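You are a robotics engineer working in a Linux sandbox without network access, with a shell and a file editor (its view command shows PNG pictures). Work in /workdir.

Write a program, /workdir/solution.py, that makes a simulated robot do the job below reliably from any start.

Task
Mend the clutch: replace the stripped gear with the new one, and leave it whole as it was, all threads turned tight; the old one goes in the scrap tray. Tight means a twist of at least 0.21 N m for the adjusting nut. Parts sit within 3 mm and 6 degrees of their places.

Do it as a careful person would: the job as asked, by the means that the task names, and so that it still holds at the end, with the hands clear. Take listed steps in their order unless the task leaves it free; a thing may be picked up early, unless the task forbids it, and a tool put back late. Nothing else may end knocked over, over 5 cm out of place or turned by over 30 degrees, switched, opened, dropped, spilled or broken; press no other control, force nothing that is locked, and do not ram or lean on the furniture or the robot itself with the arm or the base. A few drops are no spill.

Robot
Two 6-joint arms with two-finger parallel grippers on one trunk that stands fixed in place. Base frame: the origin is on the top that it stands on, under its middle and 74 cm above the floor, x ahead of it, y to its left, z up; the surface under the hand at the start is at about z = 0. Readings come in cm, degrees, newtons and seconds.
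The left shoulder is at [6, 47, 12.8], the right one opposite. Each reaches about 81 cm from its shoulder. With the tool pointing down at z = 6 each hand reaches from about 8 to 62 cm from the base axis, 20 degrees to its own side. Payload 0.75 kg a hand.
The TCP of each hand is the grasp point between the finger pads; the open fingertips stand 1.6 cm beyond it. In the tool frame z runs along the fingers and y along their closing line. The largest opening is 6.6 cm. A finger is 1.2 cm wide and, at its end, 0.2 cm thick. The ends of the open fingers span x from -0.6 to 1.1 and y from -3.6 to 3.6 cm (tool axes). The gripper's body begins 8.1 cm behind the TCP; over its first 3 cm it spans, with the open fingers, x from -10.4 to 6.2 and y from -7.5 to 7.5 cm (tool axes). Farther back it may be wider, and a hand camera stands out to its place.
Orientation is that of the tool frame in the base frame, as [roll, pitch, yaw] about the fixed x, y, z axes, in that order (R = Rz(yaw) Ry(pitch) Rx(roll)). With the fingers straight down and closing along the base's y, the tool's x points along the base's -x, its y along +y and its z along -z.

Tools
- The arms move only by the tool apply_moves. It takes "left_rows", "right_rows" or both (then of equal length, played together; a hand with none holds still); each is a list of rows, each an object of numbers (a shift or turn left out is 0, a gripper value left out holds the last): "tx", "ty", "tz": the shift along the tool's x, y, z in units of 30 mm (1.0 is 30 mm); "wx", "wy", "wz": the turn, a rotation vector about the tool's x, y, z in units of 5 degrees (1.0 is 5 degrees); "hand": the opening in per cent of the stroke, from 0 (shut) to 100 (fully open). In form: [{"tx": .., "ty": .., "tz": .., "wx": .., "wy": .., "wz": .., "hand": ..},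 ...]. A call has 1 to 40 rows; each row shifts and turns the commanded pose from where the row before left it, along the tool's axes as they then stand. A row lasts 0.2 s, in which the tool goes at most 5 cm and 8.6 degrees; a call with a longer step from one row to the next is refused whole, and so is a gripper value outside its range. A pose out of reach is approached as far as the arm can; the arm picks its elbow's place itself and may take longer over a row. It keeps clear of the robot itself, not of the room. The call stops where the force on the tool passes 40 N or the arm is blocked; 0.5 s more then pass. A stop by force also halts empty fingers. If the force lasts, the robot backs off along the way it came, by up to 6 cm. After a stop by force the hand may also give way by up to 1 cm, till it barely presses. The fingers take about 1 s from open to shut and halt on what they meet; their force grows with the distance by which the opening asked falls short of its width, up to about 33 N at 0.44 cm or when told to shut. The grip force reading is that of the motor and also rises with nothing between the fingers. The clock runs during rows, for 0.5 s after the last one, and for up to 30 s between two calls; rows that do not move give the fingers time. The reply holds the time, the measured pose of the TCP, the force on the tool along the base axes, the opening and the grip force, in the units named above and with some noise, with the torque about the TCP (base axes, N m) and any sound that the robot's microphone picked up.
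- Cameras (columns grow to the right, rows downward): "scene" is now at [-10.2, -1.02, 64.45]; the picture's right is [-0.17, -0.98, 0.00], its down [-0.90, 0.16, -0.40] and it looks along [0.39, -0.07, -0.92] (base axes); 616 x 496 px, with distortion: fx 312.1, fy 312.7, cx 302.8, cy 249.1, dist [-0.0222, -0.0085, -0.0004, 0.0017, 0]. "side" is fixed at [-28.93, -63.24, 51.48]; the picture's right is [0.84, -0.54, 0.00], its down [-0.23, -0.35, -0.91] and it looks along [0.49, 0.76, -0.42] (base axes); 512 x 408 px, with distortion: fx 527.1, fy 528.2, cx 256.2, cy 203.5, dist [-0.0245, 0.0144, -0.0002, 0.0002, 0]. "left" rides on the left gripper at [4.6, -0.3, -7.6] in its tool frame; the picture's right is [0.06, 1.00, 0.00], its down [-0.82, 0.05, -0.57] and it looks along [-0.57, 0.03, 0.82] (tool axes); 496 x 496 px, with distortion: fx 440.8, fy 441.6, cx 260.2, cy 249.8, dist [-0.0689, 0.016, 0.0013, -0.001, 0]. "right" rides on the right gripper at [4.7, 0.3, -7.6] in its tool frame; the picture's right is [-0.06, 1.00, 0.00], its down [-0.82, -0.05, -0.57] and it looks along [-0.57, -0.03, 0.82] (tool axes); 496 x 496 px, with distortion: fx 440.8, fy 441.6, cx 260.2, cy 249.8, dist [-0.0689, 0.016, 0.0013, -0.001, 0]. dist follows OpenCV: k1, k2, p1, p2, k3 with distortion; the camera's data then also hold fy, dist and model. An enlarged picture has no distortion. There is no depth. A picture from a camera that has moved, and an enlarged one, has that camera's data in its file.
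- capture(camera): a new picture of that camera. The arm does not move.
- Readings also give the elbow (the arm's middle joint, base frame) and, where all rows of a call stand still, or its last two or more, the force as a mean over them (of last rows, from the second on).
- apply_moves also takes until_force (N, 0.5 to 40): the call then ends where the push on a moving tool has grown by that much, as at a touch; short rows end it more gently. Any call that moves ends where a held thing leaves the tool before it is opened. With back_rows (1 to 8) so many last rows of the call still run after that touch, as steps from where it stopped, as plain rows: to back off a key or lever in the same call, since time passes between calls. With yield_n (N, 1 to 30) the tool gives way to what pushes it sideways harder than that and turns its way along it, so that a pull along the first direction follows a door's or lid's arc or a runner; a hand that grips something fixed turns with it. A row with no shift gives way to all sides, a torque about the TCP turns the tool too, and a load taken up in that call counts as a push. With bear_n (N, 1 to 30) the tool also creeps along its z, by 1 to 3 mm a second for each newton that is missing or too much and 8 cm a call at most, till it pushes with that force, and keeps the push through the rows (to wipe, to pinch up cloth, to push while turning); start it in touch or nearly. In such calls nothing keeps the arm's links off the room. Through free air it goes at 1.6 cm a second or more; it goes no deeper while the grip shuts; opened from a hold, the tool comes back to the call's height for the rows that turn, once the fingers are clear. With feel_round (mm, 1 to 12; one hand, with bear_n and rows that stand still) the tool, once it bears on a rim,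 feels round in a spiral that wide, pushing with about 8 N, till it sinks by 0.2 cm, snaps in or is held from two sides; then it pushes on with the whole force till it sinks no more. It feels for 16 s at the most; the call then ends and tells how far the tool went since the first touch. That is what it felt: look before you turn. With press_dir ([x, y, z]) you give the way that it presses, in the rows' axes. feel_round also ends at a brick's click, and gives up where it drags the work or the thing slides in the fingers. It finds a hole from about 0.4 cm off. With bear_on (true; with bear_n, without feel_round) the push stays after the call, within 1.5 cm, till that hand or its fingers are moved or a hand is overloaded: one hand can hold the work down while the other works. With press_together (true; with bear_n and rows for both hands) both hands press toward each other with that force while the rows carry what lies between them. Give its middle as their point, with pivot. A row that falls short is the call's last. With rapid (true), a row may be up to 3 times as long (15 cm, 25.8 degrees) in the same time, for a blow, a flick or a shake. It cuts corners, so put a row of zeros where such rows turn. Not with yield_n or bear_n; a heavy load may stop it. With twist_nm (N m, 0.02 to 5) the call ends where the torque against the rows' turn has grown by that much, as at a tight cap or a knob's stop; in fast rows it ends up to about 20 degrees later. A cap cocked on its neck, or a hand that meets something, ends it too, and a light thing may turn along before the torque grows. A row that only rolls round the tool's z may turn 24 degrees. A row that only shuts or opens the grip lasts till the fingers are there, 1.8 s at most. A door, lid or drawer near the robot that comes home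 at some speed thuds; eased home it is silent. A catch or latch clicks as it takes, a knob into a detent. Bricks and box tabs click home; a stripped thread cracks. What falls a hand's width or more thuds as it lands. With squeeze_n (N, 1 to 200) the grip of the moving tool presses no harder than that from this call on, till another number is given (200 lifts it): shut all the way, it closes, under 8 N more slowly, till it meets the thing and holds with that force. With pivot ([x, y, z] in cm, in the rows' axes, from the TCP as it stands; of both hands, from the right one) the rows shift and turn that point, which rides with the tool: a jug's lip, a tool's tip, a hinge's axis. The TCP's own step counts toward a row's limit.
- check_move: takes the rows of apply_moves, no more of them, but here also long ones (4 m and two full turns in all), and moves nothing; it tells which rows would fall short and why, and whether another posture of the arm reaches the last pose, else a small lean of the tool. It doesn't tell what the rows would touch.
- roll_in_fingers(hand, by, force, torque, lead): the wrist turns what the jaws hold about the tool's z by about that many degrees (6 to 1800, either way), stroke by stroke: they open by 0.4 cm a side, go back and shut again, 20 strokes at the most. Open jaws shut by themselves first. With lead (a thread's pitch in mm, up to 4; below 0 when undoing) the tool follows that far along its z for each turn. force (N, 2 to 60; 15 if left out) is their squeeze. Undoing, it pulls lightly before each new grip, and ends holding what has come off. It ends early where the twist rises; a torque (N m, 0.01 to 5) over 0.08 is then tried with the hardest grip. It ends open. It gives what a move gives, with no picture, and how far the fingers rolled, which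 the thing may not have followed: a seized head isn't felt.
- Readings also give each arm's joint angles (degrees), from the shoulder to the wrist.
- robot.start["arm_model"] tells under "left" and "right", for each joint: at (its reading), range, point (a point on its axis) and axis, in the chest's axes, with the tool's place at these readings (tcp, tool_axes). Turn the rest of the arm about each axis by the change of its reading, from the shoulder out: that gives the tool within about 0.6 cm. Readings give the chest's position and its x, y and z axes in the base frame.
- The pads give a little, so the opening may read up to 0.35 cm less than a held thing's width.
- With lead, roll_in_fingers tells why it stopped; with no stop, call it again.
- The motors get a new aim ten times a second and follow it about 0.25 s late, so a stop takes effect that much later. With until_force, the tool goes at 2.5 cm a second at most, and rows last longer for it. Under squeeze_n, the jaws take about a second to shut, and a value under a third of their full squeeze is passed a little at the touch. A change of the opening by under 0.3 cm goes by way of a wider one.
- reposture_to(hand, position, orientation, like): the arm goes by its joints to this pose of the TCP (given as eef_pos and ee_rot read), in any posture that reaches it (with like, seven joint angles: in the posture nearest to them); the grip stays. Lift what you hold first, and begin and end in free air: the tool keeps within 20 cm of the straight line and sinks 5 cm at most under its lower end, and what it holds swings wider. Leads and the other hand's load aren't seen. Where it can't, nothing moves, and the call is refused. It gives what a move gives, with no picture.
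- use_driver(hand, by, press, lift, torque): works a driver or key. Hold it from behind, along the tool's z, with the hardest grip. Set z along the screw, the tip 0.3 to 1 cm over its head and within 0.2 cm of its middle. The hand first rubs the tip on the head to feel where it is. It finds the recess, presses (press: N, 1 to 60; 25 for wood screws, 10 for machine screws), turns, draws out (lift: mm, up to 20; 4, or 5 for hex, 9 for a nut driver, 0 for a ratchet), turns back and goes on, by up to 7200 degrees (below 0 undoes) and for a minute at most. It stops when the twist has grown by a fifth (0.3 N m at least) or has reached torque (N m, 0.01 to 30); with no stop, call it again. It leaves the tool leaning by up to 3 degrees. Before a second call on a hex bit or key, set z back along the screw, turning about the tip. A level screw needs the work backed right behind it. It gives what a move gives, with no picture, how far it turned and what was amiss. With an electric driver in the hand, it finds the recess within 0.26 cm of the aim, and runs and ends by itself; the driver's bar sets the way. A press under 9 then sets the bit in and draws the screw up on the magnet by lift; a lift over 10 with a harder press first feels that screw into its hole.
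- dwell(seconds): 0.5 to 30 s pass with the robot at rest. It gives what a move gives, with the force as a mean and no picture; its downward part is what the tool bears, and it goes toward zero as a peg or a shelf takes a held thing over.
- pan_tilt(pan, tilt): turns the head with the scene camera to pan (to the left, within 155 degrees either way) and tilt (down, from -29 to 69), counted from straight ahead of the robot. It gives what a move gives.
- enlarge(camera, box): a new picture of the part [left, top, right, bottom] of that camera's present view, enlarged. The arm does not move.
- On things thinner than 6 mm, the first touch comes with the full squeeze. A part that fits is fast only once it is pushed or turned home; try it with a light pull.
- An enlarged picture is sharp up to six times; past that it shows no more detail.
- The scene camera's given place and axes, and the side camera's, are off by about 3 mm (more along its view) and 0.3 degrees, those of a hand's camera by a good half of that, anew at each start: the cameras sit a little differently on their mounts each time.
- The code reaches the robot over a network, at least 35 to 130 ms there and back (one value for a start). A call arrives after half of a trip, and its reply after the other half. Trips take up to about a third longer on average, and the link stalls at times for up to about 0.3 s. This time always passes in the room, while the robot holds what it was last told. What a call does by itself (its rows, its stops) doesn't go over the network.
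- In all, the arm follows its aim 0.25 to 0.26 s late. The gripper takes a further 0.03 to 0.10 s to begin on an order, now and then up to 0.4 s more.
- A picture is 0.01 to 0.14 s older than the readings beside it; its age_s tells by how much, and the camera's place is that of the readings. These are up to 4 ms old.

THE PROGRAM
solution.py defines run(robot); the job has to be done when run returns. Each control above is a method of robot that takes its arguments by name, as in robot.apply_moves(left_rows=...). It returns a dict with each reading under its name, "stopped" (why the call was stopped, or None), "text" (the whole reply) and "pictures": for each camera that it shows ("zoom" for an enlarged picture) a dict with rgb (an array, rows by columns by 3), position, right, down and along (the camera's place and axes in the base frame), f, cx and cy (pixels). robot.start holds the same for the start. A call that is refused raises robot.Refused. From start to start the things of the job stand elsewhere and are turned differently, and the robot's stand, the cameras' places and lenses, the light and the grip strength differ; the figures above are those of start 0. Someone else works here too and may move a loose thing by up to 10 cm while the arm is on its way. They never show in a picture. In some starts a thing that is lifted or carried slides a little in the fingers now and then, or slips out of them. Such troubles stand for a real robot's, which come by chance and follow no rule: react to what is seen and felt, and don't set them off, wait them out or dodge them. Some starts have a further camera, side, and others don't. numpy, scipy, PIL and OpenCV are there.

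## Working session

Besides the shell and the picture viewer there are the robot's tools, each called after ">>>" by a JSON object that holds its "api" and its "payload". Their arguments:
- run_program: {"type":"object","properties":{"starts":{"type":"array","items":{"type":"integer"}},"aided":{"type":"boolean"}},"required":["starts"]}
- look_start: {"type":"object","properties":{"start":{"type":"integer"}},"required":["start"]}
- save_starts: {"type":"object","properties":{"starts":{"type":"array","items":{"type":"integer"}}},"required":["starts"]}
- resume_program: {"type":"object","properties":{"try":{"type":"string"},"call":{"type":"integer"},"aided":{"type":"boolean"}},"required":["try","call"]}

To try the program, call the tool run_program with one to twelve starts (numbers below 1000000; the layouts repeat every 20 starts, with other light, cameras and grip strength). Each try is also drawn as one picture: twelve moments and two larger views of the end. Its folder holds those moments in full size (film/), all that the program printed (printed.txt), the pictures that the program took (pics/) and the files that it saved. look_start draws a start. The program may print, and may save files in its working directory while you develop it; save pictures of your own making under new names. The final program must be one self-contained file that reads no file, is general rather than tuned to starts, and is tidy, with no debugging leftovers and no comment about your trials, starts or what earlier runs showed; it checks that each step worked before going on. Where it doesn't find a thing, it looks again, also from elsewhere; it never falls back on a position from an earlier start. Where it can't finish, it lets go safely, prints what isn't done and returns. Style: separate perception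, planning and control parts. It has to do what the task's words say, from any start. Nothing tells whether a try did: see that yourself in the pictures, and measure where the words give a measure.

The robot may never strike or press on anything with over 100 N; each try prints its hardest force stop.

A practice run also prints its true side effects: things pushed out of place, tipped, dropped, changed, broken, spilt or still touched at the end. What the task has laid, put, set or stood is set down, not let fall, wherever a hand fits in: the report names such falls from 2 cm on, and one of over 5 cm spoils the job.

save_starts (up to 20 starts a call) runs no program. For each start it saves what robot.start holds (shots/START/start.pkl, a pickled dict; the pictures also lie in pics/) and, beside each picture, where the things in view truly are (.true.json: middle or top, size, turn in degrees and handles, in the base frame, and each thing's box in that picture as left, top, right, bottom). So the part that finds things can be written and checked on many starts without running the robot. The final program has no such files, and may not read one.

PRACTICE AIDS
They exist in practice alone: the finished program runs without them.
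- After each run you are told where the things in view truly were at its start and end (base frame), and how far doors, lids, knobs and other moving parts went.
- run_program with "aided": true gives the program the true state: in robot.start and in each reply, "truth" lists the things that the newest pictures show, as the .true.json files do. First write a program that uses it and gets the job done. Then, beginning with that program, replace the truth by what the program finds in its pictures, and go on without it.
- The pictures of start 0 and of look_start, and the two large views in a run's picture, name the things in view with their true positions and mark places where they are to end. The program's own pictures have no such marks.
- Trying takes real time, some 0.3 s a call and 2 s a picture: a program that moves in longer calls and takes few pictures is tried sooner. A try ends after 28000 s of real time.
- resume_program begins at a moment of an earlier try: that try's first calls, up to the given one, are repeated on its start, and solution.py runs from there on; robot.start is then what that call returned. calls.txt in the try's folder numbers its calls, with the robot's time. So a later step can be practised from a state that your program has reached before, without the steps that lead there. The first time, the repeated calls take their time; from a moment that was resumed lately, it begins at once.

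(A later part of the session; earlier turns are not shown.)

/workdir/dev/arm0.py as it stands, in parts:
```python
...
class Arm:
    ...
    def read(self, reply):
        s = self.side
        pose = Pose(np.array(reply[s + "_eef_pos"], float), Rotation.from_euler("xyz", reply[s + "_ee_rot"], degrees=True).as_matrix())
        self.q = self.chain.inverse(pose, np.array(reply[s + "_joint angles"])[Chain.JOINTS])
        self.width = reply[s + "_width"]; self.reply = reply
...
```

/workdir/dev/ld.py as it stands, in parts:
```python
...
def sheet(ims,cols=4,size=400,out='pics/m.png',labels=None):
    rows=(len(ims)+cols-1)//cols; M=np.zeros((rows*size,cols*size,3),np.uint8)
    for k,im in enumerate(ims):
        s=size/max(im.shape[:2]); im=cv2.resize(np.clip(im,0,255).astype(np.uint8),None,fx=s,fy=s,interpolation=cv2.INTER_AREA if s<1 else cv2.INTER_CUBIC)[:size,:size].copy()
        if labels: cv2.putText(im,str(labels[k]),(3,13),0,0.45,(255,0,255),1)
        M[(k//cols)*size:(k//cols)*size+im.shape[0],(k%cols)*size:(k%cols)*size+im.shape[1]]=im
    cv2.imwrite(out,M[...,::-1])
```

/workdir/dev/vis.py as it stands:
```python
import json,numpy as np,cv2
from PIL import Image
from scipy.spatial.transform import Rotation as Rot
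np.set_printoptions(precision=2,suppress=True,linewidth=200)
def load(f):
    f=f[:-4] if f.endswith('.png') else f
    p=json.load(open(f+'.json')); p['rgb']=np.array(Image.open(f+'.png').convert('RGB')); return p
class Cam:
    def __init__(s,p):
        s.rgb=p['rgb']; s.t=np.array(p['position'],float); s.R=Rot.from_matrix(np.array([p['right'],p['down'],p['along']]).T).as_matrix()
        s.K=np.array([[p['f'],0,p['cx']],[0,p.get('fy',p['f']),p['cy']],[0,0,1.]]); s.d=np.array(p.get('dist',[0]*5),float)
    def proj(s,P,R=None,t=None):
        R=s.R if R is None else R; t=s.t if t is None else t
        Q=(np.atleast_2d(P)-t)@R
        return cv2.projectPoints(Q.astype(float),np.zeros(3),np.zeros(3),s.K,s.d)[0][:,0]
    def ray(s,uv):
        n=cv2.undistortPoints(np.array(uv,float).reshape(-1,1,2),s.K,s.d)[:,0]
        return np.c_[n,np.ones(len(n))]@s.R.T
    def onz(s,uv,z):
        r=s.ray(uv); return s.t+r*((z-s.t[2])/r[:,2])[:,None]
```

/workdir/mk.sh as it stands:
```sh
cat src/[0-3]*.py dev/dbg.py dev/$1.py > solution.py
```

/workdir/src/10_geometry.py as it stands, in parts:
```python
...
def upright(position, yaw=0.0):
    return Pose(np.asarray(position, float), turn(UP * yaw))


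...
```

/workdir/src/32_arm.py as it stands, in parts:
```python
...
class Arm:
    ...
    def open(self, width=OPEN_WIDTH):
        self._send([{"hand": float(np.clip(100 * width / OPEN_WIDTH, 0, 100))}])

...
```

```bash
cd /workdir && cat src/32_arm.py dev/dbg.py dev/e9.py dev/ld.py mont.py
```

```text
OPEN_WIDTH = 6.6


class Arm:
    """One arm, moved in true coordinates.

    Friction lets each joint trail its aim by anything within a band.  The arm
    learns the edges of these bands and aims that much beyond where it wants to be.
    """

    def __init__(self, robot, side):
        self.robot, self.side = robot, side
        self.chain = Chain(robot.start, side)
        self._read(robot.start)
        self.aim = self.q.copy()
        self.band = np.array([[-0.15, -1.8, -0.55, -0.1, -0.2, -0.15],
                              [0.15, 0.4, 0.3, 0.1, 0.2, 0.15]])
        self.roll_sense = np.sign(self.chain.axes[5] @ self.chain.tool.axis)
        camera = View(robot.start["pictures"][side]).pose
        self.cal = Calibration(self.chain, self.chain.forward(self.q).inverse() @ camera)

    def _read(self, reply):
        self.reply = reply
        value = lambda name: reply[f"{self.side}_{name}"]
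        angles = np.array(value("joint angles"), float)[Chain.JOINTS]
        axes = Rotation.from_euler("xyz", value("ee_rot"), degrees=True).as_matrix()
        finer = self.chain.inverse(Pose(np.array(value("eef_pos"), float), axes), angles)
        self.q = angles if finer is None else finer
        self.width, self.squeeze = value("width"), value("finger_force")
        self.force, self.torque = np.array(value("ft_force")), np.array(value("torque"))

    @property
    def pose(self):
        return self.cal.tool(self.q)

    def look(self):
        view = View(self.robot.capture(camera=self.side)["pictures"][self.side])
        q = self.chain.inverse(view.pose @ self.cal.given_mount.inverse(), self.q)
        view.q = self.q = self.q if q is None else q
        self.place_view(view)
        return view

    def place_view(self, view):
        view.pose = self.cal.tool(view.q) @ self.cal.mount()

    def _send(self, rows, **options):
        self._read(self.robot.apply_moves(**{f"{self.side}_rows": rows}, **options))
        return self.reply["stopped"]

    def _play(self, aims, **options):
        """Lead the aim through these joint angles; tells why it was stopped, if it was."""
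        rows, at = [], self.chain.forward(self.aim)
        for aim in aims:
            goal = self.chain.forward(aim)
            step = at.inverse() @ goal
            for left in range(int(max(length(step.p) / 4.8, length(turn_of(step.R)) / 8.3)) + 1, 0, -1):
                step = at.inverse() @ at.toward(goal, 1 / left)
                at = at @ step
                values = np.r_[step.p / 3, turn_of(step.R) / 5].tolist()
                rows.append(dict(zip(("tx", "ty", "tz", "wx", "wy", "wz"), values)))
        for k in range(0, len(rows), 40):
            stopped = self._send(rows[k:k + 40], **options)
            if stopped:
                self.aim = self.q.copy()
                return stopped
        self.aim = aims[-1]
        return None

    def trace(self, goals, step):
        """Joint angles along straight legs through the goals, easing into each; or None."""
        path, q, start = [], self.q, self.pose
        for goal in goals:
            reach = length(goal.p - start.p)
            count = int(max(reach / step, length(turn_of(goal.R @ start.R.T)) / 7)) + 1
            shares = np.arange(1.0, count + 1)
            if reach / count > 0.6:
                shares = np.r_[0.3, shares[:-1], count - 0.4, count - 0.1, count]
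            for share in shares / count:
                q = self.cal.joints(start.toward(goal, share), q)
                if q is None or not self.chain.within_limits(q, 0.0):
                    return None
                path.append(q)
            start = goal
        return path

    def glide(self, *goals, step=2.2, free=True):
        """Move through the goals in one go.  In free air the friction bands are learnt."""
        path = self.trace(goals, step)
        if path is None:
            raise Trouble(f"the {self.side} hand cannot reach {np.round(goals[-1].p)}")
        aims, way, last = [], np.zeros(6), self.q
        for q in path:
            moves = np.abs(q - last) > 0.03
            way, last = np.where(moves, np.sign(q - last), way), np.where(moves, q, last)
            aims.append(q + self.band.mean(0) + way * np.diff(self.band, axis=0)[0] / 2)
        stopped = self._play(aims + [aims[-1]] * 2 + [path[-1] + self.band.mean(0)])
        if free and not stopped:
            short = 0.35 * np.clip(path[-1] - self.q, -1, 1)
            self.band += short * np.where([way < 0, way > 0], 1.0, 0.5 * (way != 0))
            self.band[1] = np.maximum(self.band[1], self.band[0] + 0.1)
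        return stopped

    def settle(self, goal, across=0.06, along=0.15, tries=8):
        """Correct until the tool is at the goal, across and along its own axis."""
        for _ in range(tries):
            miss = goal.inverse() @ self.pose
            tip = miss.apply([0, 0, TIP_Z]) - [0, 0, TIP_Z]
            if length(tip[:2]) < across and abs(tip[2]) < along and length(turn_of(miss.R)) < 1.0:
                return True
            self.glide(goal)
        return False

    def roll(self, by, rate=20.0, **options):
        """Turn about the tool's own axis; positive is clockwise as seen from the wrist."""
        count = int(abs(by) / rate) + 1
        lag = self.aim[5] - self.q[5]
        stopped = self._send([{"wz": by / count / 5}] * count, **options)
        self.aim[5] = self.q[5] + lag if stopped else self.aim[5] + by * self.roll_sense
        return stopped

    def open(self, width=OPEN_WIDTH):
        self._send([{"hand": float(np.clip(100 * width / OPEN_WIDTH, 0, 100))}])

    def shut(self, force):
        self._send([{"hand": 0.0}, {}, {}], squeeze_n=float(force))


import pickle, time
def note(*a):
    with open('log.txt','a') as f: print(*a,file=f)
np.set_printoptions(precision=2,suppress=True,linewidth=200)
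class Spy:
    def __init__(s,robot): s.r=robot; s.start=robot.start; s.Refused=robot.Refused; s.n=0; s.truth={}; s.pics=[]
    def __getattr__(s,name):
        def f(**k):
            r=getattr(s.r,name)(**k); s.n+=1
            for t in r.get('truth',[]):
                if 'centre' in t: s.truth[t['name']]=t
            if 'clock' in r:
                extra=[l for l in r['text'].split('\n') if not l.startswith(('left_','right_','chest','head','clock','left joints','right joints'))]
                if extra or r['stopped']: note('   #',s.n,name,r['stopped'],extra)
            return r
        return f
    def side(s,P,half=40):
        p=s.start['pictures']['side']; u,v=View(p).project(P)
        s.enlarge(camera='side',box=[int(a) for a in (u-half,v-half,u+half,v+half)])
    def tr(s,n):
        t=[v for k,v in s.truth.items() if n in k]; return (t[0]['centre'],t[0]['yaw'],t[0]['tilt']) if t else None
def st(a,tag,*more):
    p=a.pose; note(a.robot.n,tag,'t',a.reply['clock'],p.p,'lean',np.degrees(p.axis[:2]),'q6 %.1f'%a.q[5],'F',a.force,'T',a.torque,'w',a.width,a.squeeze,*more)
def keep(robot,view,tag,**k):
    robot.pics.append(dict(tag=tag,n=robot.n,rgb=view.rgb.astype(np.uint8),p=view.pose.p,R=view.pose.R,focal=view.focal,middle=view.middle,dist=view.dist,truth=dict(robot.truth),**k))
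def calibrate(arm,stand,yaws=(0,)):
    for i,yaw in enumerate(yaws):
        R=pointing_down(yaw); arm.glide(Pose(stand.p+UP*(20-2*i)+R[:,0]*(6-2*i),R))
        v=arm.look()
        if not i: arm.cal.set_mount_offset(see_mount_offset(v,arm.cal.given_mount,arm.width)); arm.place_view(v)
        n=see_nut_bore(v,stand,15 if i else 130)
        m=n+see_screws(v,stand,n[0][1]-v.project(n[0][0]),0 if i else 50); note('cal',len(m),arm.cal.update(v,m),arm.cal.x)
def run(robot):
    s=Spy(robot)
    try: main(s)
    finally: pickle.dump(s.pics,open('pics.pkl','wb'))
def spot(robot,L,stand,yaw=-20,tag='spot'):
    R=pointing_down(yaw); L.glide(Pose(stand.p+UP*18+R[:,0]*3,R)); v=L.look(); m=see_screws(v,stand,0,20); b=L.pose; ok=L.cal.update(v,m); L.place_view(v)
    note('spot',len(m),ok,L.pose.p-b.p); keep(robot,v,tag,stand=tuple(stand))
def unscrew(robot,L,stand):
    z=11.5
    for k in range(18):
        D=pointing_down(-100)
        L.open(4.2)
        if not k: L.settle(Pose(stand.p+UP*15,D))
        else: L.roll(180)
        L.settle(Pose(stand.p+UP*(z+TIP_Z),D))
        L.shut(200); L.roll(-180,rate=15); z+=0.0625
        if k<9: continue
        robot.side(stand.p+UP*12); st(L,'roll %d'%k,robot.tr('nut'),robot.tr('stand'))
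        p=L.pose
        for i in range(5):
            a=L.pose.p[2]; L.glide(p.shifted(UP*(a-p.p[2]+0.25)),step=0.3,free=False); st(L,'pull',L.pose.p-p.p)
            if L.pose.p[2]-p.p[2]>0.6: return
            if L.pose.p[2]-a<0.08: break
def at(P,tipz,yaw,x=TIP_X):
    D=pointing_down(yaw); return Pose(np.r_[P[:2],tipz+TIP_Z]-D[:,0]*x,D)
def tryins(robot,L,stand,name,h,x,depth):
    for off in ([0,0],[.1,0],[0,-.1],[-.2,0],[0,.2]):
        P=stand.p+np.r_[off,0]; L.settle(at(P,12.5+h,-20,x),across=0.04)
        L.glide(at(P,12.2-depth+h,-20,x),step=0.15,free=False); robot.side(stand.p+UP*12); st(L,'ins %s'%off,L.pose.p-at(stand.p,12.2+h,-20,x).p,robot.tr(name))
        L.glide(at(P,12.8+h,-20,x),step=0.3,free=False)
def main(robot):
    L,R=Arm(robot,'left'),Arm(robot,'right')
    R.glide(Pose(np.array([36,-35,30.]),pointing_down(0)))
    stand=upright([19.5,2,0])
    calibrate(L,stand,(0,-20))
    unscrew(robot,L,stand)
    L.glide(L.pose.shifted(UP*1),step=0.5)
    B=np.array([19.5,23,0])
    for name,bot,h,w,dst,rest in (('nut',0,.4,0,[-4.5,4.2],1.7),('spring',9.1,.5,3,[-2,-11],0),('pressure',7.9,.6,4.2,[-4.5,-4.2],1.7),('disc',7.4,.05,5.6,[4.5,-4.2],1.7),('stripped',6.0,.4,6.6,[12,-12],0)):
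        x=TIP_X if bot else 0
        if bot:
            spot(robot,L,stand); L.open(w); L.settle(at(stand.p,12.8,-20),across=.12); L.glide(at(stand.p,bot+h+1.2,-20),step=1); L.settle(at(stand.p,bot+h,-20),along=0.08)
            keep(robot,L.look(),'at '+name); L.shut(200); st(L,'shut '+name)
            for z in np.linspace(bot,12.8,4)[1:]:
                L.glide(at(stand.p,z+h,-20),step=0.3,free=False); robot.side(stand.p+UP*11); st(L,'lift',robot.tr(name),robot.tr('stand'))
        tryins(robot,L,stand,name,h,x,0.8 if bot else 0.5)
        p=at(stand.p,13+h,-20,x); L.glide(p); v=L.look(); keep(robot,v,'held '+name,tool=tuple(L.pose))
        L.glide(p.shifted(p.R[:,0]*-3)); v=L.look(); keep(robot,v,'held '+name,tool=tuple(L.pose))
        P=B+np.r_[dst,0]; L.glide(at(P,14,-20,x),at(P,rest+2+h,-20,x)); keep(robot,L.look(),'held '+name,tool=tuple(L.pose)); L.settle(at(P,rest+1+h,-20,x))
        L.glide(at(P,rest-0.2+h,-20,x),step=0.2,free=False); robot.side(P); st(L,'put',robot.tr(name)); L.open(min(6.6,L.width+1)); L.glide(L.pose.shifted(UP*3),step=1); L.open(); v=L.look(); keep(robot,v,'parked '+name); note(robot.tr(name))
        L.glide(at(P,15,-20))
    spot(robot,L,stand)
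import sys,glob,json,pickle,time; sys.path.insert(0,'dev')
from vis import load
for f in sorted(glob.glob('src/*.py')): exec(compile(open(f).read(),f,'exec'))
np.set_printoptions(precision=2,suppress=True,linewidth=200)
def kept(d):
    v=View(dict(rgb=d['rgb'],position=d['p'],right=d['R'][:,0],down=d['R'][:,1],along=d['R'][:,2],f=d['focal'][0],fy=d['focal'][1],cx=d['middle'][0]+.5,cy=d['middle'][1]+.5,dist=d['dist'])); v.d=d; return v
def sheet(ims,cols=4,size=400,out='pics/m.png',labels=None):
    rows=(len(ims)+cols-1)//cols; M=np.zeros((rows*size,cols*size,3),np.uint8)
    for k,im in enumerate(ims):
        s=size/max(im.shape[:2]); im=cv2.resize(np.clip(im,0,255).astype(np.uint8),None,fx=s,fy=s,interpolation=cv2.INTER_AREA if s<1 else cv2.INTER_CUBIC)[:size,:size].copy()
        if labels: cv2.putText(im,str(labels[k]),(3,13),0,0.45,(255,0,255),1)
        M[(k//cols)*size:(k//cols)*size+im.shape[0],(k%cols)*size:(k%cols)*size+im.shape[1]]=im
    cv2.imwrite(out,M[...,::-1])
import sys
from PIL import Image, ImageDraw
def mont(files, out, cols=3, size=496):
    ims=[Image.open(f).convert('RGB') for f in files]
    rows=(len(ims)+cols-1)//cols
    M=Image.new('RGB',(size*cols,size*rows))
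    for k,im in enumerate(ims):
        s=size/max(im.size); im=im.resize((int(im.size[0]*s),int(im.size[1]*s)),Image.LANCZOS)
        ImageDraw.Draw(im).text((3,3),files[k].split('/')[-1],fill=(255,0,255))
        M.paste(im,((k%cols)*size,(k//cols)*size))
    M.save(out)
if __name__=='__main__':
    mont(sys.argv[3:],'/workdir/pics/m.png',int(sys.argv[1]),int(sys.argv[2]))
```

View /workdir/start0/pics/000_scene.png

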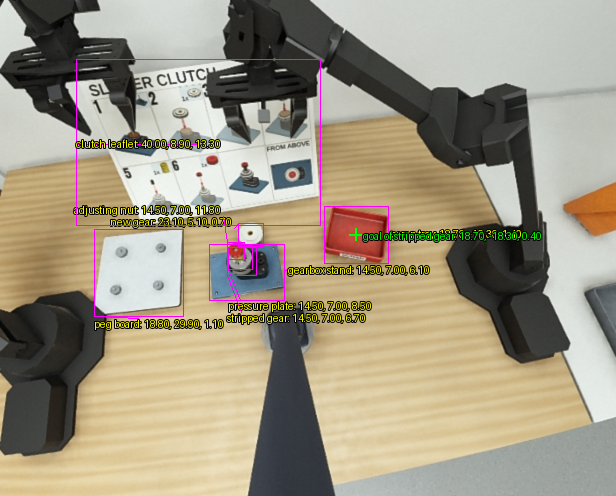

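View /workdir/start0/pics/000_side.png

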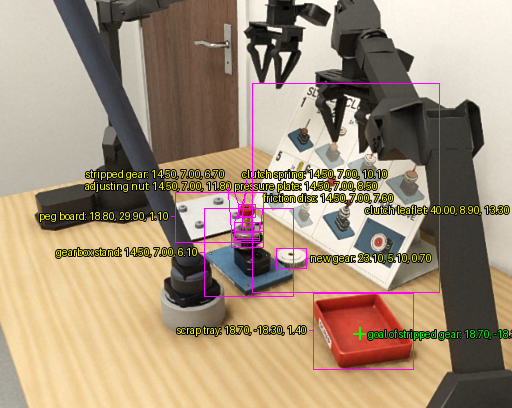

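```bash
cd /workdir && ls shots/4 shots/4/pics && cat shots/4/pics/*scene*.true.json | head -c 3000; cat dev/vis.py; ls runs
```

```text
shots/4:
pics
start.pkl

shots/4/pics:
000_left.json
000_left.png
000_left.true.json
000_right.json
000_right.png
000_right.true.json
000_scene.json
000_scene.png
000_scene.true.json
000_side.json
000_side.png
000_side.true.json
{"time_s": 0.0, "things": [{"name": "new gear", "centre": [24.0, 27.2, 2.4], "size": [5.8, 5.8, 1.4], "yaw": -90.0, "tilt": 0, "foot_top_z": [1.7, 3.1], "box": [153, 239, 183, 265]}, {"name": "friction disc", "centre": [19.5, 2.0, 7.6], "size": [4.6, 4.6, 0.5], "yaw": -90.0, "tilt": 0, "foot_top_z": [7.4, 7.9], "box": [275, 255, 298, 266]}, {"name": "pressure plate", "centre": [19.5, 2.0, 8.5], "size": [4.6, 4.6, 1.2], "yaw": -90.0, "tilt": 0, "foot_top_z": [7.9, 9.1], "box": [274, 245, 298, 265]}, {"name": "clutch spring", "centre": [19.5, 2.0, 10.1], "size": [1.5, 1.5, 2.0], "yaw": -90.0, "tilt": 0, "foot_top_z": [9.1, 11.1]}, {"name": "adjusting nut", "centre": [19.5, 2.0, 11.8], "size": [2.8, 2.8, 1.4], "yaw": -90.0, "tilt": 0, "foot_top_z": [11.1, 12.5], "box": [278, 235, 293, 252]}, {"name": "stripped gear", "centre": [19.5, 2.0, 6.7], "size": [5.8, 5.8, 1.4], "yaw": -90.0, "tilt": 0, "foot_top_z": [6.0, 7.4], "box": [272, 244, 301, 270]}, {"name": "scrap tray", "top": [18.2, -22.3, 0.4], "size": [11.6, 9.6], "yaw": -105.0}, {"name": "clutch leaflet", "centre": [44.4, 4.4, 13.3], "size": [42.0, 19.3, 26.5], "yaw": -82.0, "tilt": 0, "foot_top_z": [0.0, 26.5], "box": [148, 55, 371, 223]}, {"name": "gearbox stand", "centre": [19.5, 2.0, 6.1], "size": [15.0, 10.0, 12.2], "yaw": -90.0, "tilt": 0, "foot_top_z": [0.0, 12.2], "box": [252, 241, 325, 294]}, {"name": "peg board", "centre": [19.5, 23.0, 1.1], "size":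 [18.0, 18.0, 2.2], "yaw": -90.0, "tilt": 0, "foot_top_z": [0.0, 2.2], "box": [138, 234, 233, 318]}, {"name": "scrap tray", "centre": [18.2, -22.3, 1.4], "size": [13.0, 11.0, 2.8], "yaw": -105.0, "tilt": 0, "foot_top_z": [0.0, 2.8], "box": [370, 238, 439, 300]}]}import json,numpy as np,cv2
from PIL import Image
from scipy.spatial.transform import Rotation as Rot
np.set_printoptions(precision=2,suppress=True,linewidth=200)
def load(f):
    f=f[:-4] if f.endswith('.png') else f
    p=json.load(open(f+'.json')); p['rgb']=np.array(Image.open(f+'.png').convert('RGB')); return p
class Cam:
    def __init__(s,p):
        s.rgb=p['rgb']; s.t=np.array(p['position'],float); s.R=Rot.from_matrix(np.array([p['right'],p['down'],p['along']]).T).as_matrix()
        s.K=np.array([[p['f'],0,p['cx']],[0,p.get('fy',p['f']),p['cy']],[0,0,1.]]); s.d=np.array(p.get('dist',[0]*5),float)
    def proj(s,P,R=None,t=None):
        R=s.R if R is None else R; t=s.t if t is None else t
        Q=(np.atleast_2d(P)-t)@R
        return cv2.projectPoints(Q.astype(float),np.zeros(3),np.zeros(3),s.K,s.d)[0][:,0]
    def ray(s,uv):
        n=cv2.undistortPoints(np.array(uv,float).reshape(-1,1,2),s.K,s.d)[:,0]
        return np.c_[n,np.ones(len(n))]@s.R.T
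    def onz(s,uv,z):
        r=s.ray(uv); return s.t+r*((z-s.t[2])/r[:,2])[:,None]
002_start0
003_start4
004_start4
005_start12
005_start4
005_start5
005_start7
006_start4
006_start5
007_start4
008_start4
009_start4
010_start4
011_start4
```

```bash
cd /workdir && python3 - <<'E'
s=open('dev/e9.py').read()
s=s.replace("[-4.5,4.2],1.7","[-4.15,4.45],1.7").replace("[-4.5,-4.2],1.7","[-4.15,-4.65],1.7").replace("[4.5,-4.2],1.7","[4.55,-4.65],1.7")
s=s.replace("    stand=upright([19.5,2,0])\n","    stand=upright([19.5,2,0])\n    robot.enlarge(camera='scene',box=[140,50,380,230])\n")
open('dev/e9.py','w').write(s)
E
sh mk.sh e9
```

```text
(no output)
```

>>> {"api": "run_program", "payload": {"starts": [4], "aided": true}}

```text
start 4: the program ran to its end; ended at 663 s after 427 calls; force stops 0; side effects: none; picture: runs/012_start4/film.png
truly, at the start (base frame, cm): new gear middle [24.0, 27.2, 2.4], turned -90.0 degrees; friction disc middle [19.5, 2.0, 7.6], turned -90.0 degrees; pressure plate middle [19.5, 2.0, 8.5], turned -90.0 degrees; clutch spring middle [19.5, 2.0, 10.1], turned -90.0 degrees; adjusting nut middle [19.5, 2.0, 11.8], turned -90.0 degrees; stripped gear middle [19.5, 2.0, 6.7], turned -90.0 degrees; scrap tray top [18.2, -22.3, 0.4], turned -105.0 degrees; clutch leaflet middle [44.4, 4.4, 13.3], turned -82.0 degrees; gearbox stand middle [19.5, 2.0, 6.1], turned -90.0 degrees; peg board middle [19.5, 23.0, 1.1], turned -90.0 degrees; scrap tray middle [18.2, -22.3, 1.4], turned -105.0 degrees
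truly, at the end (base frame, cm): new gear middle [24.0, 27.2, 2.4], turned -90.0 degrees; friction disc middle [23.5, 17.9, 2.2], turned -89.0 degrees; pressure plate middle [15.2, 18.3, 2.3], turned -94.0 degrees; clutch spring middle [17.3, 11.9, 1.0], turned -88.0 degrees; adjusting nut middle [15.2, 27.4, 2.4], turned -3.0 degrees; stripped gear middle [30.9, 11.1, 0.7], turned -95.0 degrees; scrap tray top [18.2, -22.3, 0.4], turned -105.0 degrees; gearbox stand middle [19.3, 2.3, 6.1], turned -89.0 degrees; peg board middle [19.5, 22.9, 1.1], turned -90.0 degrees; clutch leaflet middle [45.9, 4.5, 13.3], turned -84.0 degrees; scrap tray middle [18.2, -22.3, 1.4], turned -105.0 degrees
```

```bash
cd /workdir && cut -c1-250 runs/012_start4/log.txt; ls runs/012_start4/pics | grep png | wc -l
```

```text
cal 5 True [-0.39 -0.11  0.01  1.52  0.13  0.82 -0.04  0.05  0.01  0.13  0.13 -0.06 -0.    0.   -0.01]
cal 5 True [-0.71 -0.15  0.24  1.47  0.02  0.53 -0.29 -0.01  0.08  0.14  0.13 -0.06  0.02  0.06 -0.  ]
57 roll 9 t 111.2 [19.41  2.04 13.75] lean [-0.03  0.02] q6 152.0 F [-1.9  5.4  0.3] T [ 0.03 -0.02 -0.06] w 2.59 32.5 ([19.5, 2.0, 12.4], -85.0, 0) ([19.5, 2.0, 6.1], -90.0, 0)
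58 pull t 112.6 [19.39  2.09 13.75] lean [-0.1   0.24] q6 152.2 F [ 1.6 -1.1 -1.5] T [0.11 0.   0.  ] w 2.59 33.2 [-0.02  0.05  0.  ]
66 roll 10 t 125.1 [19.42  2.17 13.82] lean [-0.26  0.48] q6 152.2 F [-1.5  6.   5.1] T [ 0.    0.17 -0.04] w 2.62 33.0 ([19.5, 2.0, 12.5], 95.0, 0) ([19.5, 2.0, 6.1], -90.0, 0)
67 pull t 126.6 [19.35  2.29 13.88] lean [-0.39  0.91] q6 152.6 F [-2.7  8.1 -9.4] T [ 0.   -0.26  0.03] w 2.62 32.6 [-0.07  0.12  0.06]
74 roll 11 t 137.5 [19.38  2.36 13.83] lean [-0.35  1.  ] q6 151.9 F [-3.6 11.3  4.3] T [ 0.15  0.1  -0.02] w 2.62 33.3 ([19.4, 2.0, 12.6], -85.0, 1) ([19.4, 2.1, 6.2], -90.0, 1)
75 pull t 138.9 [19.34  2.5  13.84] lean [-0.48  1.43] q6 152.2 F [-1.1  4.2 -7. ] T [-0.02 -0.27  0.01] w 2.62 33.0 [-0.04  0.14  0.01]
81 roll 12 t 148.8 [19.35  2.35 14.09] lean [-0.28  0.88] q6 152.0 F [-4.1 10.1  6.9] T [ 0.2   0.   -0.07] w 2.62 33.2 ([19.4, 1.8, 12.8], 97.0, 2) ([19.3, 2.1, 6.3], -89.0, 2)
82 pull t 150.2 [19.43  2.25 14.41] lean [-0.22  0.67] q6 152.3 F [ 0.4 -2.7 -0.4] T [0.04 0.01 0.02] w 2.62 32.9 [ 0.08 -0.1   0.32]
83 pull t 151.6 [19.43  2.21 14.79] lean [-0.24  0.57] q6 151.9 F [0.3 0.5 0.2] T [-0.1  -0.02 -0.03] w 2.62 33.1 [ 0.08 -0.14  0.7 ]
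88 ins [0, 0] t 161.2 [19.57  1.93 14.22] lean [ 0.18 -0.6 ] q6 52.4 F [ 0.8 -4.3 10.4] T [ 0.28  0.07 -0.02] w 2.62 32.5 [ 0.07 -0.07  0.05] ([19.2, 2.0, 12.9], -2.0, 2)
96 ins [0.1, 0] t 172.3 [19.63  1.87 14.24] lean [ 0.18 -0.6 ] q6 52.3 F [ 2.2 -5.5  8.8] T [ 0.24  0.09 -0.01] w 2.62 32.9 [ 0.13 -0.13  0.07] ([19.3, 2.0, 12.9], -2.0, 2)
100 ins [0, -0.1] t 177.7 [19.52  1.79 14.22] lean [ 0.03 -0.43] q6 52.5 F [ 0.8 -4.5  8.1] T [0.15 0.15 0.02] w 2.62 32.9 [ 0.02 -0.21  0.05] ([19.2, 1.9, 12.9], -2.0, 1)
107 ins [-0.2, 0] t 187.3 [19.35  1.97 14.22] lean [ 0.25 -0.41] q6 52.7 F [ 1.5 -2.5  5.9] T [0.04 0.06 0.  ] w 2.62 32.7 [-0.15 -0.03  0.05] ([19.0, 2.1, 12.9], -3.0, 2)
118 ins [0, 0.2] t 202.6 [19.71  2.15 13.88] lean [ 0.13 -0.16] q6 52.3 F [ 2.  -4.3  4.8] T [ 0.07  0.12 -0.01] w 2.62 32.3 [ 0.21  0.15 -0.29] ([19.3, 2.3, 12.5], -3.0, 0)
131 put t 223.5 [15.37 27.35  3.71] lean [ 0.11 -0.18] q6 43.2 F [ 0.6 -1.   8.5] T [ 0.3   0.11 -0.01] w 2.62 32.5 ([15.2, 27.4, 2.4], -3.0, 0)
([15.2, 27.4, 2.4], -3.0, 0)
spot 3 False [0. 0. 0.]
154 shut spring t 259.1 [19.88  2.03 11.18] lean [0.01 0.32] q6 52.0 F [-0.5  1.6 -0.5] T [-0.02 -0.02 -0.05] w 1.3 32.5
156 lift t 261.3 [19.83  2.05 12.15] lean [0.04 0.41] q6 52.2 F [ 0.4  3.6 -2.2] T [-0.05 -0.02 -0.02] w 1.3 32.2 ([19.3, 2.2, 11.1], -89.0, 0) ([19.3, 2.3, 6.1], -89.0, 0)
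158 lift t 263.6 [19.87  2.02 13.29] lean [-0.12  0.57] q6 51.8 F [ 0.2  1.6 -1.6] T [-0.05 -0.05 -0.03] w 1.3 32.8 ([19.3, 2.2, 12.2], -89.0, 1) ([19.3, 2.3, 6.1], -89.0, 0)
160 lift t 266.0 [19.83  1.86 14.64] lean [-0.08  0.13] q6 52.1 F [ 2.4 -7.3  1.1] T [0.13 0.03 0.  ] w 1.3 33.1 ([19.3, 2.0, 13.6], -89.0, 0) ([19.3, 2.3, 6.1], -89.0, 0)
168 ins [0, 0] t 277.4 [19.85  2.   13.48] lean [0.09 0.28] q6 52.0 F [ 1.5 -3.2  1.6] T [0.22 0.01 0.03] w 1.3 32.6 [ 0.07  0.1  -0.79] ([19.3, 2.2, 12.4], -89.0, 1)
178 ins [0.1, 0] t 292.0 [19.85  2.01 13.51] lean [-0.17  0.15] q6 51.7 F [-1.1  2.1 -0.5] T [0.17 0.01 0.02] w 1.3 33.3 [ 0.07  0.11 -0.76] ([19.3, 2.2, 12.5], -89.0, 0)
185 ins [0, -0.1] t 302.7 [19.8   1.72 14.26] lean [ 0.11 -0.8 ] q6 52.1 F [ 1.4 -4.9  7.5] T [0.17 0.13 0.02] w 1.3 33.1 [ 0.02 -0.18 -0.01] ([19.3, 1.9, 13.2], -88.0, 0)
191 ins [-0.2, 0] t 311.6 [19.59  1.88 14.28] lean [ 0.08 -0.57] q6 52.3 F [ 0.7 -1.9  7.3] T [ 0.23  0.11 -0.02] w 1.3 32.7 [-0.2  -0.02  0.01] ([19.0, 2.1, 13.2], -88.0, 0)
196 ins [0, 0.2] t 318.9 [19.77  2.22 13.47] lean [-0.04  0.22] q6 52.0 F [ 0.1  4.5 -3.8] T [-0.17 -0.02 -0.01] w 1.3 33.6 [-0.01  0.32 -0.8 ] ([19.2, 2.4, 12.4], -88.0, 1)
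207 put t 335.6 [17.8  11.84  2.1 ] lean [ 0.1 -0.1] q6 50.6 F [ 0.6  1.  -0.9] T [ 0.05  0.01 -0.01] w 1.3 33.4 ([17.3, 12.0, 1.0], -88.0, 0)
([17.3, 11.9, 1.0], -88.0, 0)
spot 3 False [0. 0. 0.]
223 shut pressure t 360.8 [20.02  2.04 10.07] lean [0.21 0.25] q6 52.1 F [1.2 0.5 0.6] T [ 0.07  0.   -0.05] w 2.57 33.1
225 lift t 363.2 [19.99  2.06 11.44] lean [0.08 0.5 ] q6 51.8 F [ 1.  -0.5 -2.1] T [-0.04 -0.02  0.01] w 2.57 32.8 ([19.3, 2.3, 9.9], -95.0, 0) ([19.3, 2.3, 6.1], -89.0, 0)
227 lift t 366.0 [19.97  2.03 13.14] lean [0.22 0.34] q6 52.1 F [ 3.  -4.2  1.1] T [0.2  0.02 0.  ] w 2.57 33.0 ([19.3, 2.3, 11.6], -95.0, 0) ([19.3, 2.3, 6.1], -89.0, 0)
229 lift t 368.7 [19.72  1.89 14.8 ] lean [-0.18  0.16] q6 52.0 F [ 2.6 -7.2  2.5] T [0.16 0.   0.03] w 2.57 33.2 ([19.0, 2.1, 13.2], -95.0, 0) ([19.3, 2.3, 6.1], -89.0, 0)
239 ins [0, 0] t 382.5 [19.79  1.87 14.35] lean [ 0.18 -0.61] q6 52.0 F [ 0.  -2.7  8.9] T [0.21 0.13 0.01] w 2.57 32.5 [ 0.   -0.03 -0.02] ([19.1, 2.1, 12.8], -95.0, 0)
246 ins [0.1, 0] t 392.7 [19.86  1.82 14.32] lean [ 0.18 -0.61] q6 52.0 F [ 0.9 -2.7 12. ] T [ 0.29  0.21 -0.02] w 2.57 33.1 [ 0.07 -0.08 -0.05] ([19.2, 2.1, 12.8], -95.0, 0)
250 ins [0, -0.1] t 398.8 [19.77  1.71 14.34] lean [ 0.05 -0.67] q6 52.1 F [ 0.5 -0.8  6.8] T [0.21 0.06 0.01] w 2.57 32.6 [-0.01 -0.19 -0.03] ([19.1, 1.9, 12.8], -95.0, 0)
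256 ins [-0.2, 0] t 407.6 [19.59  1.8  14.35] lean [ 0.08 -0.57] q6 52.3 F [ 0.2 -2.4  5.8] T [0.11 0.08 0.01] w 2.57 33.2 [-0.2  -0.1  -0.02] ([18.9, 2.0, 12.8], -95.0, 0)
265 ins [0, 0.2] t 420.4 [19.8   2.02 14.36] lean [ 0.24 -0.74] q6 51.9 F [ 2.6 -5.4 10.6] T [0.21 0.13 0.01] w 2.57 33.2 [ 0.02  0.12 -0.01] ([19.1, 2.3, 12.8], -95.0, 0)
276 put t 437.5 [15.83 18.17  3.86] lean [0.19 0.09] q6 50.6 F [ 2.3 -0.3  3.9] T [ 0.12  0.08 -0.01] w 2.57 33.1 ([15.2, 18.4, 2.3], -94.0, 1)
([15.2, 18.4, 2.3], -94.0, 0)
spot 3 False [0. 0. 0.]
295 shut disc t 466.7 [20.    2.07  9.03] lean [0.25 0.03] q6 52.0 F [ 1.5 -0.6  0.4] T [-0.11 -0.01 -0.01] w 4.35 32.5
297 lift t 469.3 [19.99  2.09 10.71] lean [0.15 0.38] q6 52.1 F [ 0.3  1.6 -2.9] T [-0.07 -0.04 -0.06] w 4.35 33.2 ([19.3, 2.3, 9.3], -95.0, 0) ([19.3, 2.3, 6.1], -89.0, 0)
299 lift t 472.0 [20.01  2.06 12.27] lean [0.13 0.38] q6 52.1 F [ 2.   0.7 -2.6] T [-0.18 -0.03 -0.05] w 4.35 32.9 ([19.3, 2.3, 10.9], -95.0, 0) ([19.3, 2.3, 6.1], -89.0, 0)
301 lift t 474.9 [19.87  1.95 14.27] lean [0.02 0.09] q6 51.9 F [ 2.8 -7.3  0.9] T [0.11 0.08 0.01] w 4.35 33.2 ([19.2, 2.2, 12.9], -95.0, 0) ([19.3, 2.3, 6.1], -89.0, 0)
306 ins [0, 0] t 481.9 [19.79  1.85 13.82] lean [ 0.17 -0.92] q6 52.1 F [ 0.8 -3.1 10.6] T [ 0.26  0.12 -0.03] w 4.35 33.3 [ 0.01 -0.05 -0.  ] ([19.1, 2.1, 12.5], -95.0, 1)
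310 ins [0.1, 0] t 488.2 [19.9   1.9  13.84] lean [ 0.09 -0.58] q6 52.0 F [ 1.2 -2.7 10.3] T [0.3  0.18 0.02] w 4.35 32.5 [0.11 0.   0.02] ([19.2, 2.1, 12.5], -95.0, 1)
321 ins [0, -0.1] t 503.9 [19.78  1.71 13.82] lean [ 0.11 -0.8 ] q6 52.0 F [ 0.5 -1.2  5.3] T [0.03 0.09 0.01] w 4.35 33.2 [-0.   -0.19 -0.  ] ([19.1, 1.9, 12.5], -95.0, 1)
327 ins [-0.2, 0] t 512.5 [19.68  1.79 13.81] lean [ 0.43 -0.8 ] q6 52.3 F [ 1.8 -3.3  9.2] T [0.27 0.01 0.02] w 4.35 32.3 [-0.1  -0.11 -0.01] ([19.0, 2.0, 12.5], -95.0, 1)
331 ins [0, 0.2] t 518.4 [20.02  2.03 13.26] lean [0.21 0.02] q6 52.1 F [ 1.5 -1.2 -0.2] T [ 0.    0.03 -0.04] w 4.35 33.4 [ 0.24  0.14 -0.56] ([19.3, 2.3, 11.9], -95.0, 1)
343 put t 536.6 [24.36 18.04  3.73] lean [ 0.25 -0.5 ] q6 36.5 F [-0.3  0.5 13.6] T [0.31 0.17 0.01] w 4.35 32.7 ([23.8, 18.2, 2.4], -95.0, 4)
([23.5, 17.9, 2.2], -89.0, 31)
spot 3 False [0. 0. 0.]
360 shut stripped t 564.4 [20.18  2.03  8.05] lean [0.23 0.26] q6 52.1 F [ 3.4 -3.5  4.2] T [ 0.27  0.07 -0.01] w 5.59 33.3
362 lift t 567.2 [20.13  2.07  9.96] lean [0.37 0.42] q6 52.5 F [ 3.6 -1.3 -1.4] T [-0.04 -0.01 -0.01] w 5.59 33.2 ([19.3, 2.3, 8.6], -94.0, 0) ([19.3, 2.3, 6.1], -89.0, 0)
364 lift t 570.2 [20.13  2.05 12.2 ] lean [0.35 0.41] q6 52.3 F [ 2.6  1.8 -2.5] T [-0.06 -0.03 -0.01] w 5.59 32.8 ([19.3, 2.3, 10.9], -94.0, 0) ([19.3, 2.3, 6.1], -89.0, 0)
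366 lift t 573.3 [19.8   1.89 14.61] lean [-0.05  0.22] q6 52.1 F [ 1.4 -1.5 -0.3] T [-0.04 -0.05 -0.02] w 5.59 32.6 ([18.9, 2.2, 13.3], -95.0, 1) ([19.3, 2.3, 6.1], -89.0, 0)
368 ins [0, 0] t 576.4 [19.81  1.92 14.24] lean [ 0.33 -0.77] q6 52.1 F [-0.8  1.1  7.2] T [0.22 0.01 0.01] w 5.59 32.8 [0.02 0.02 0.07] ([18.9, 2.2, 12.9], -94.0, 1)
377 ins [0.1, 0] t 589.1 [19.95  1.95 14.23] lean [ 0.52 -0.85] q6 51.9 F [-1.4  3.6  1.4] T [-0.15 -0.05  0.01] w 5.59 32.8 [0.16 0.05 0.06] ([19.1, 2.2, 12.9], -95.0, 2)
387 ins [0, -0.1] t 603.4 [19.81  1.77 14.22] lean [ 0.18 -0.61] q6 52.1 F [ 0.1 -3.7  8.6] T [ 0.22  0.15 -0.01] w 5.59 32.7 [ 0.03 -0.13  0.05] ([19.0, 2.0, 12.9], -95.0, 1)
397 ins [-0.2, 0] t 617.6 [19.58  1.89 14.22] lean [ 0.33 -0.77] q6 52.3 F [ 1.7 -3.   8.4] T [0.22 0.1  0.  ] w 5.59 33.3 [-0.21 -0.01  0.05] ([18.7, 2.2, 12.9], -95.0, 1)
403 ins [0, 0.2] t 626.3 [19.78  2.   14.22] lean [ 0.12 -0.49] q6 51.9 F [ 0.7 -4.5  6.5] T [0.17 0.1  0.01] w 5.59 32.8 [0.   0.1  0.05] ([18.9, 2.3, 12.9], -95.0, 1)
420 put t 651.6 [31.6  10.86  2.05] lean [-0.12 -0.06] q6 33.6 F [-2.  -0.3  5.5] T [ 0.25  0.05 -0.01] w 5.59 33.1 ([30.9, 11.1, 0.7], -95.0, 1)
([30.9, 11.1, 0.7], -95.0, 0)
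spot 3 False [0. 0. 0.]
82
```

View /workdir/runs/012_start4/film.png

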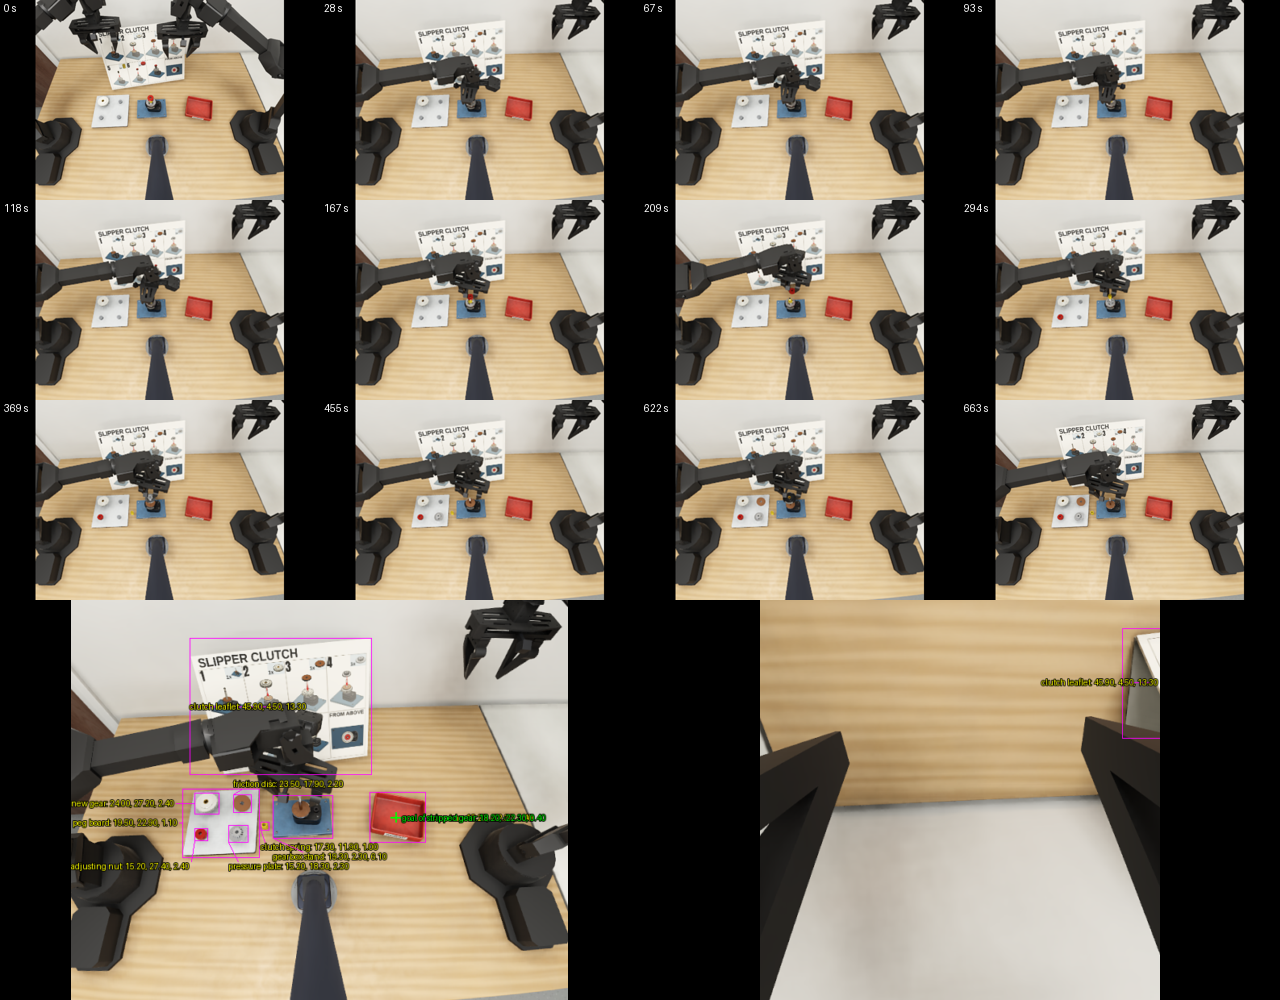

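```bash
cd /workdir
python3 - <<'E'
exec(open('dev/ld.py').read())
P=pickle.load(open('runs/012_start4/pics.pkl','rb'))
print([(i,d['tag']) for i,d in enumerate(P)])
sheet([d['rgb'] for d in P[:16]],4,400,labels=[f"{i} {d['tag']}" for i,d in enumerate(P)])
sheet([d['rgb'] for d in P[16:28]],4,400,out='pics/m2.png',labels=[f"{i+16} {d['tag']}" for i,d in enumerate(P[16:])])
E
```

```text
[(0, 'held nut'), (1, 'held nut'), (2, 'held nut'), (3, 'parked nut'), (4, 'spot'), (5, 'at spring'), (6, 'held spring'), (7, 'held spring'), (8, 'held spring'), (9, 'parked spring'), (10, 'spot'), (11, 'at pressure'), (12, 'held pressure'), (13, 'held pressure'), (14, 'held pressure'), (15, 'parked pressure'), (16, 'spot'), (17, 'at disc'), (18, 'held disc'), (19, 'held disc'), (20, 'held disc'), (21, 'parked disc'), (22, 'spot'), (23, 'at stripped'), (24, 'held stripped'), (25, 'held stripped'), (26, 'held stripped'), (27, 'parked stripped'), (28, 'spot')]
```

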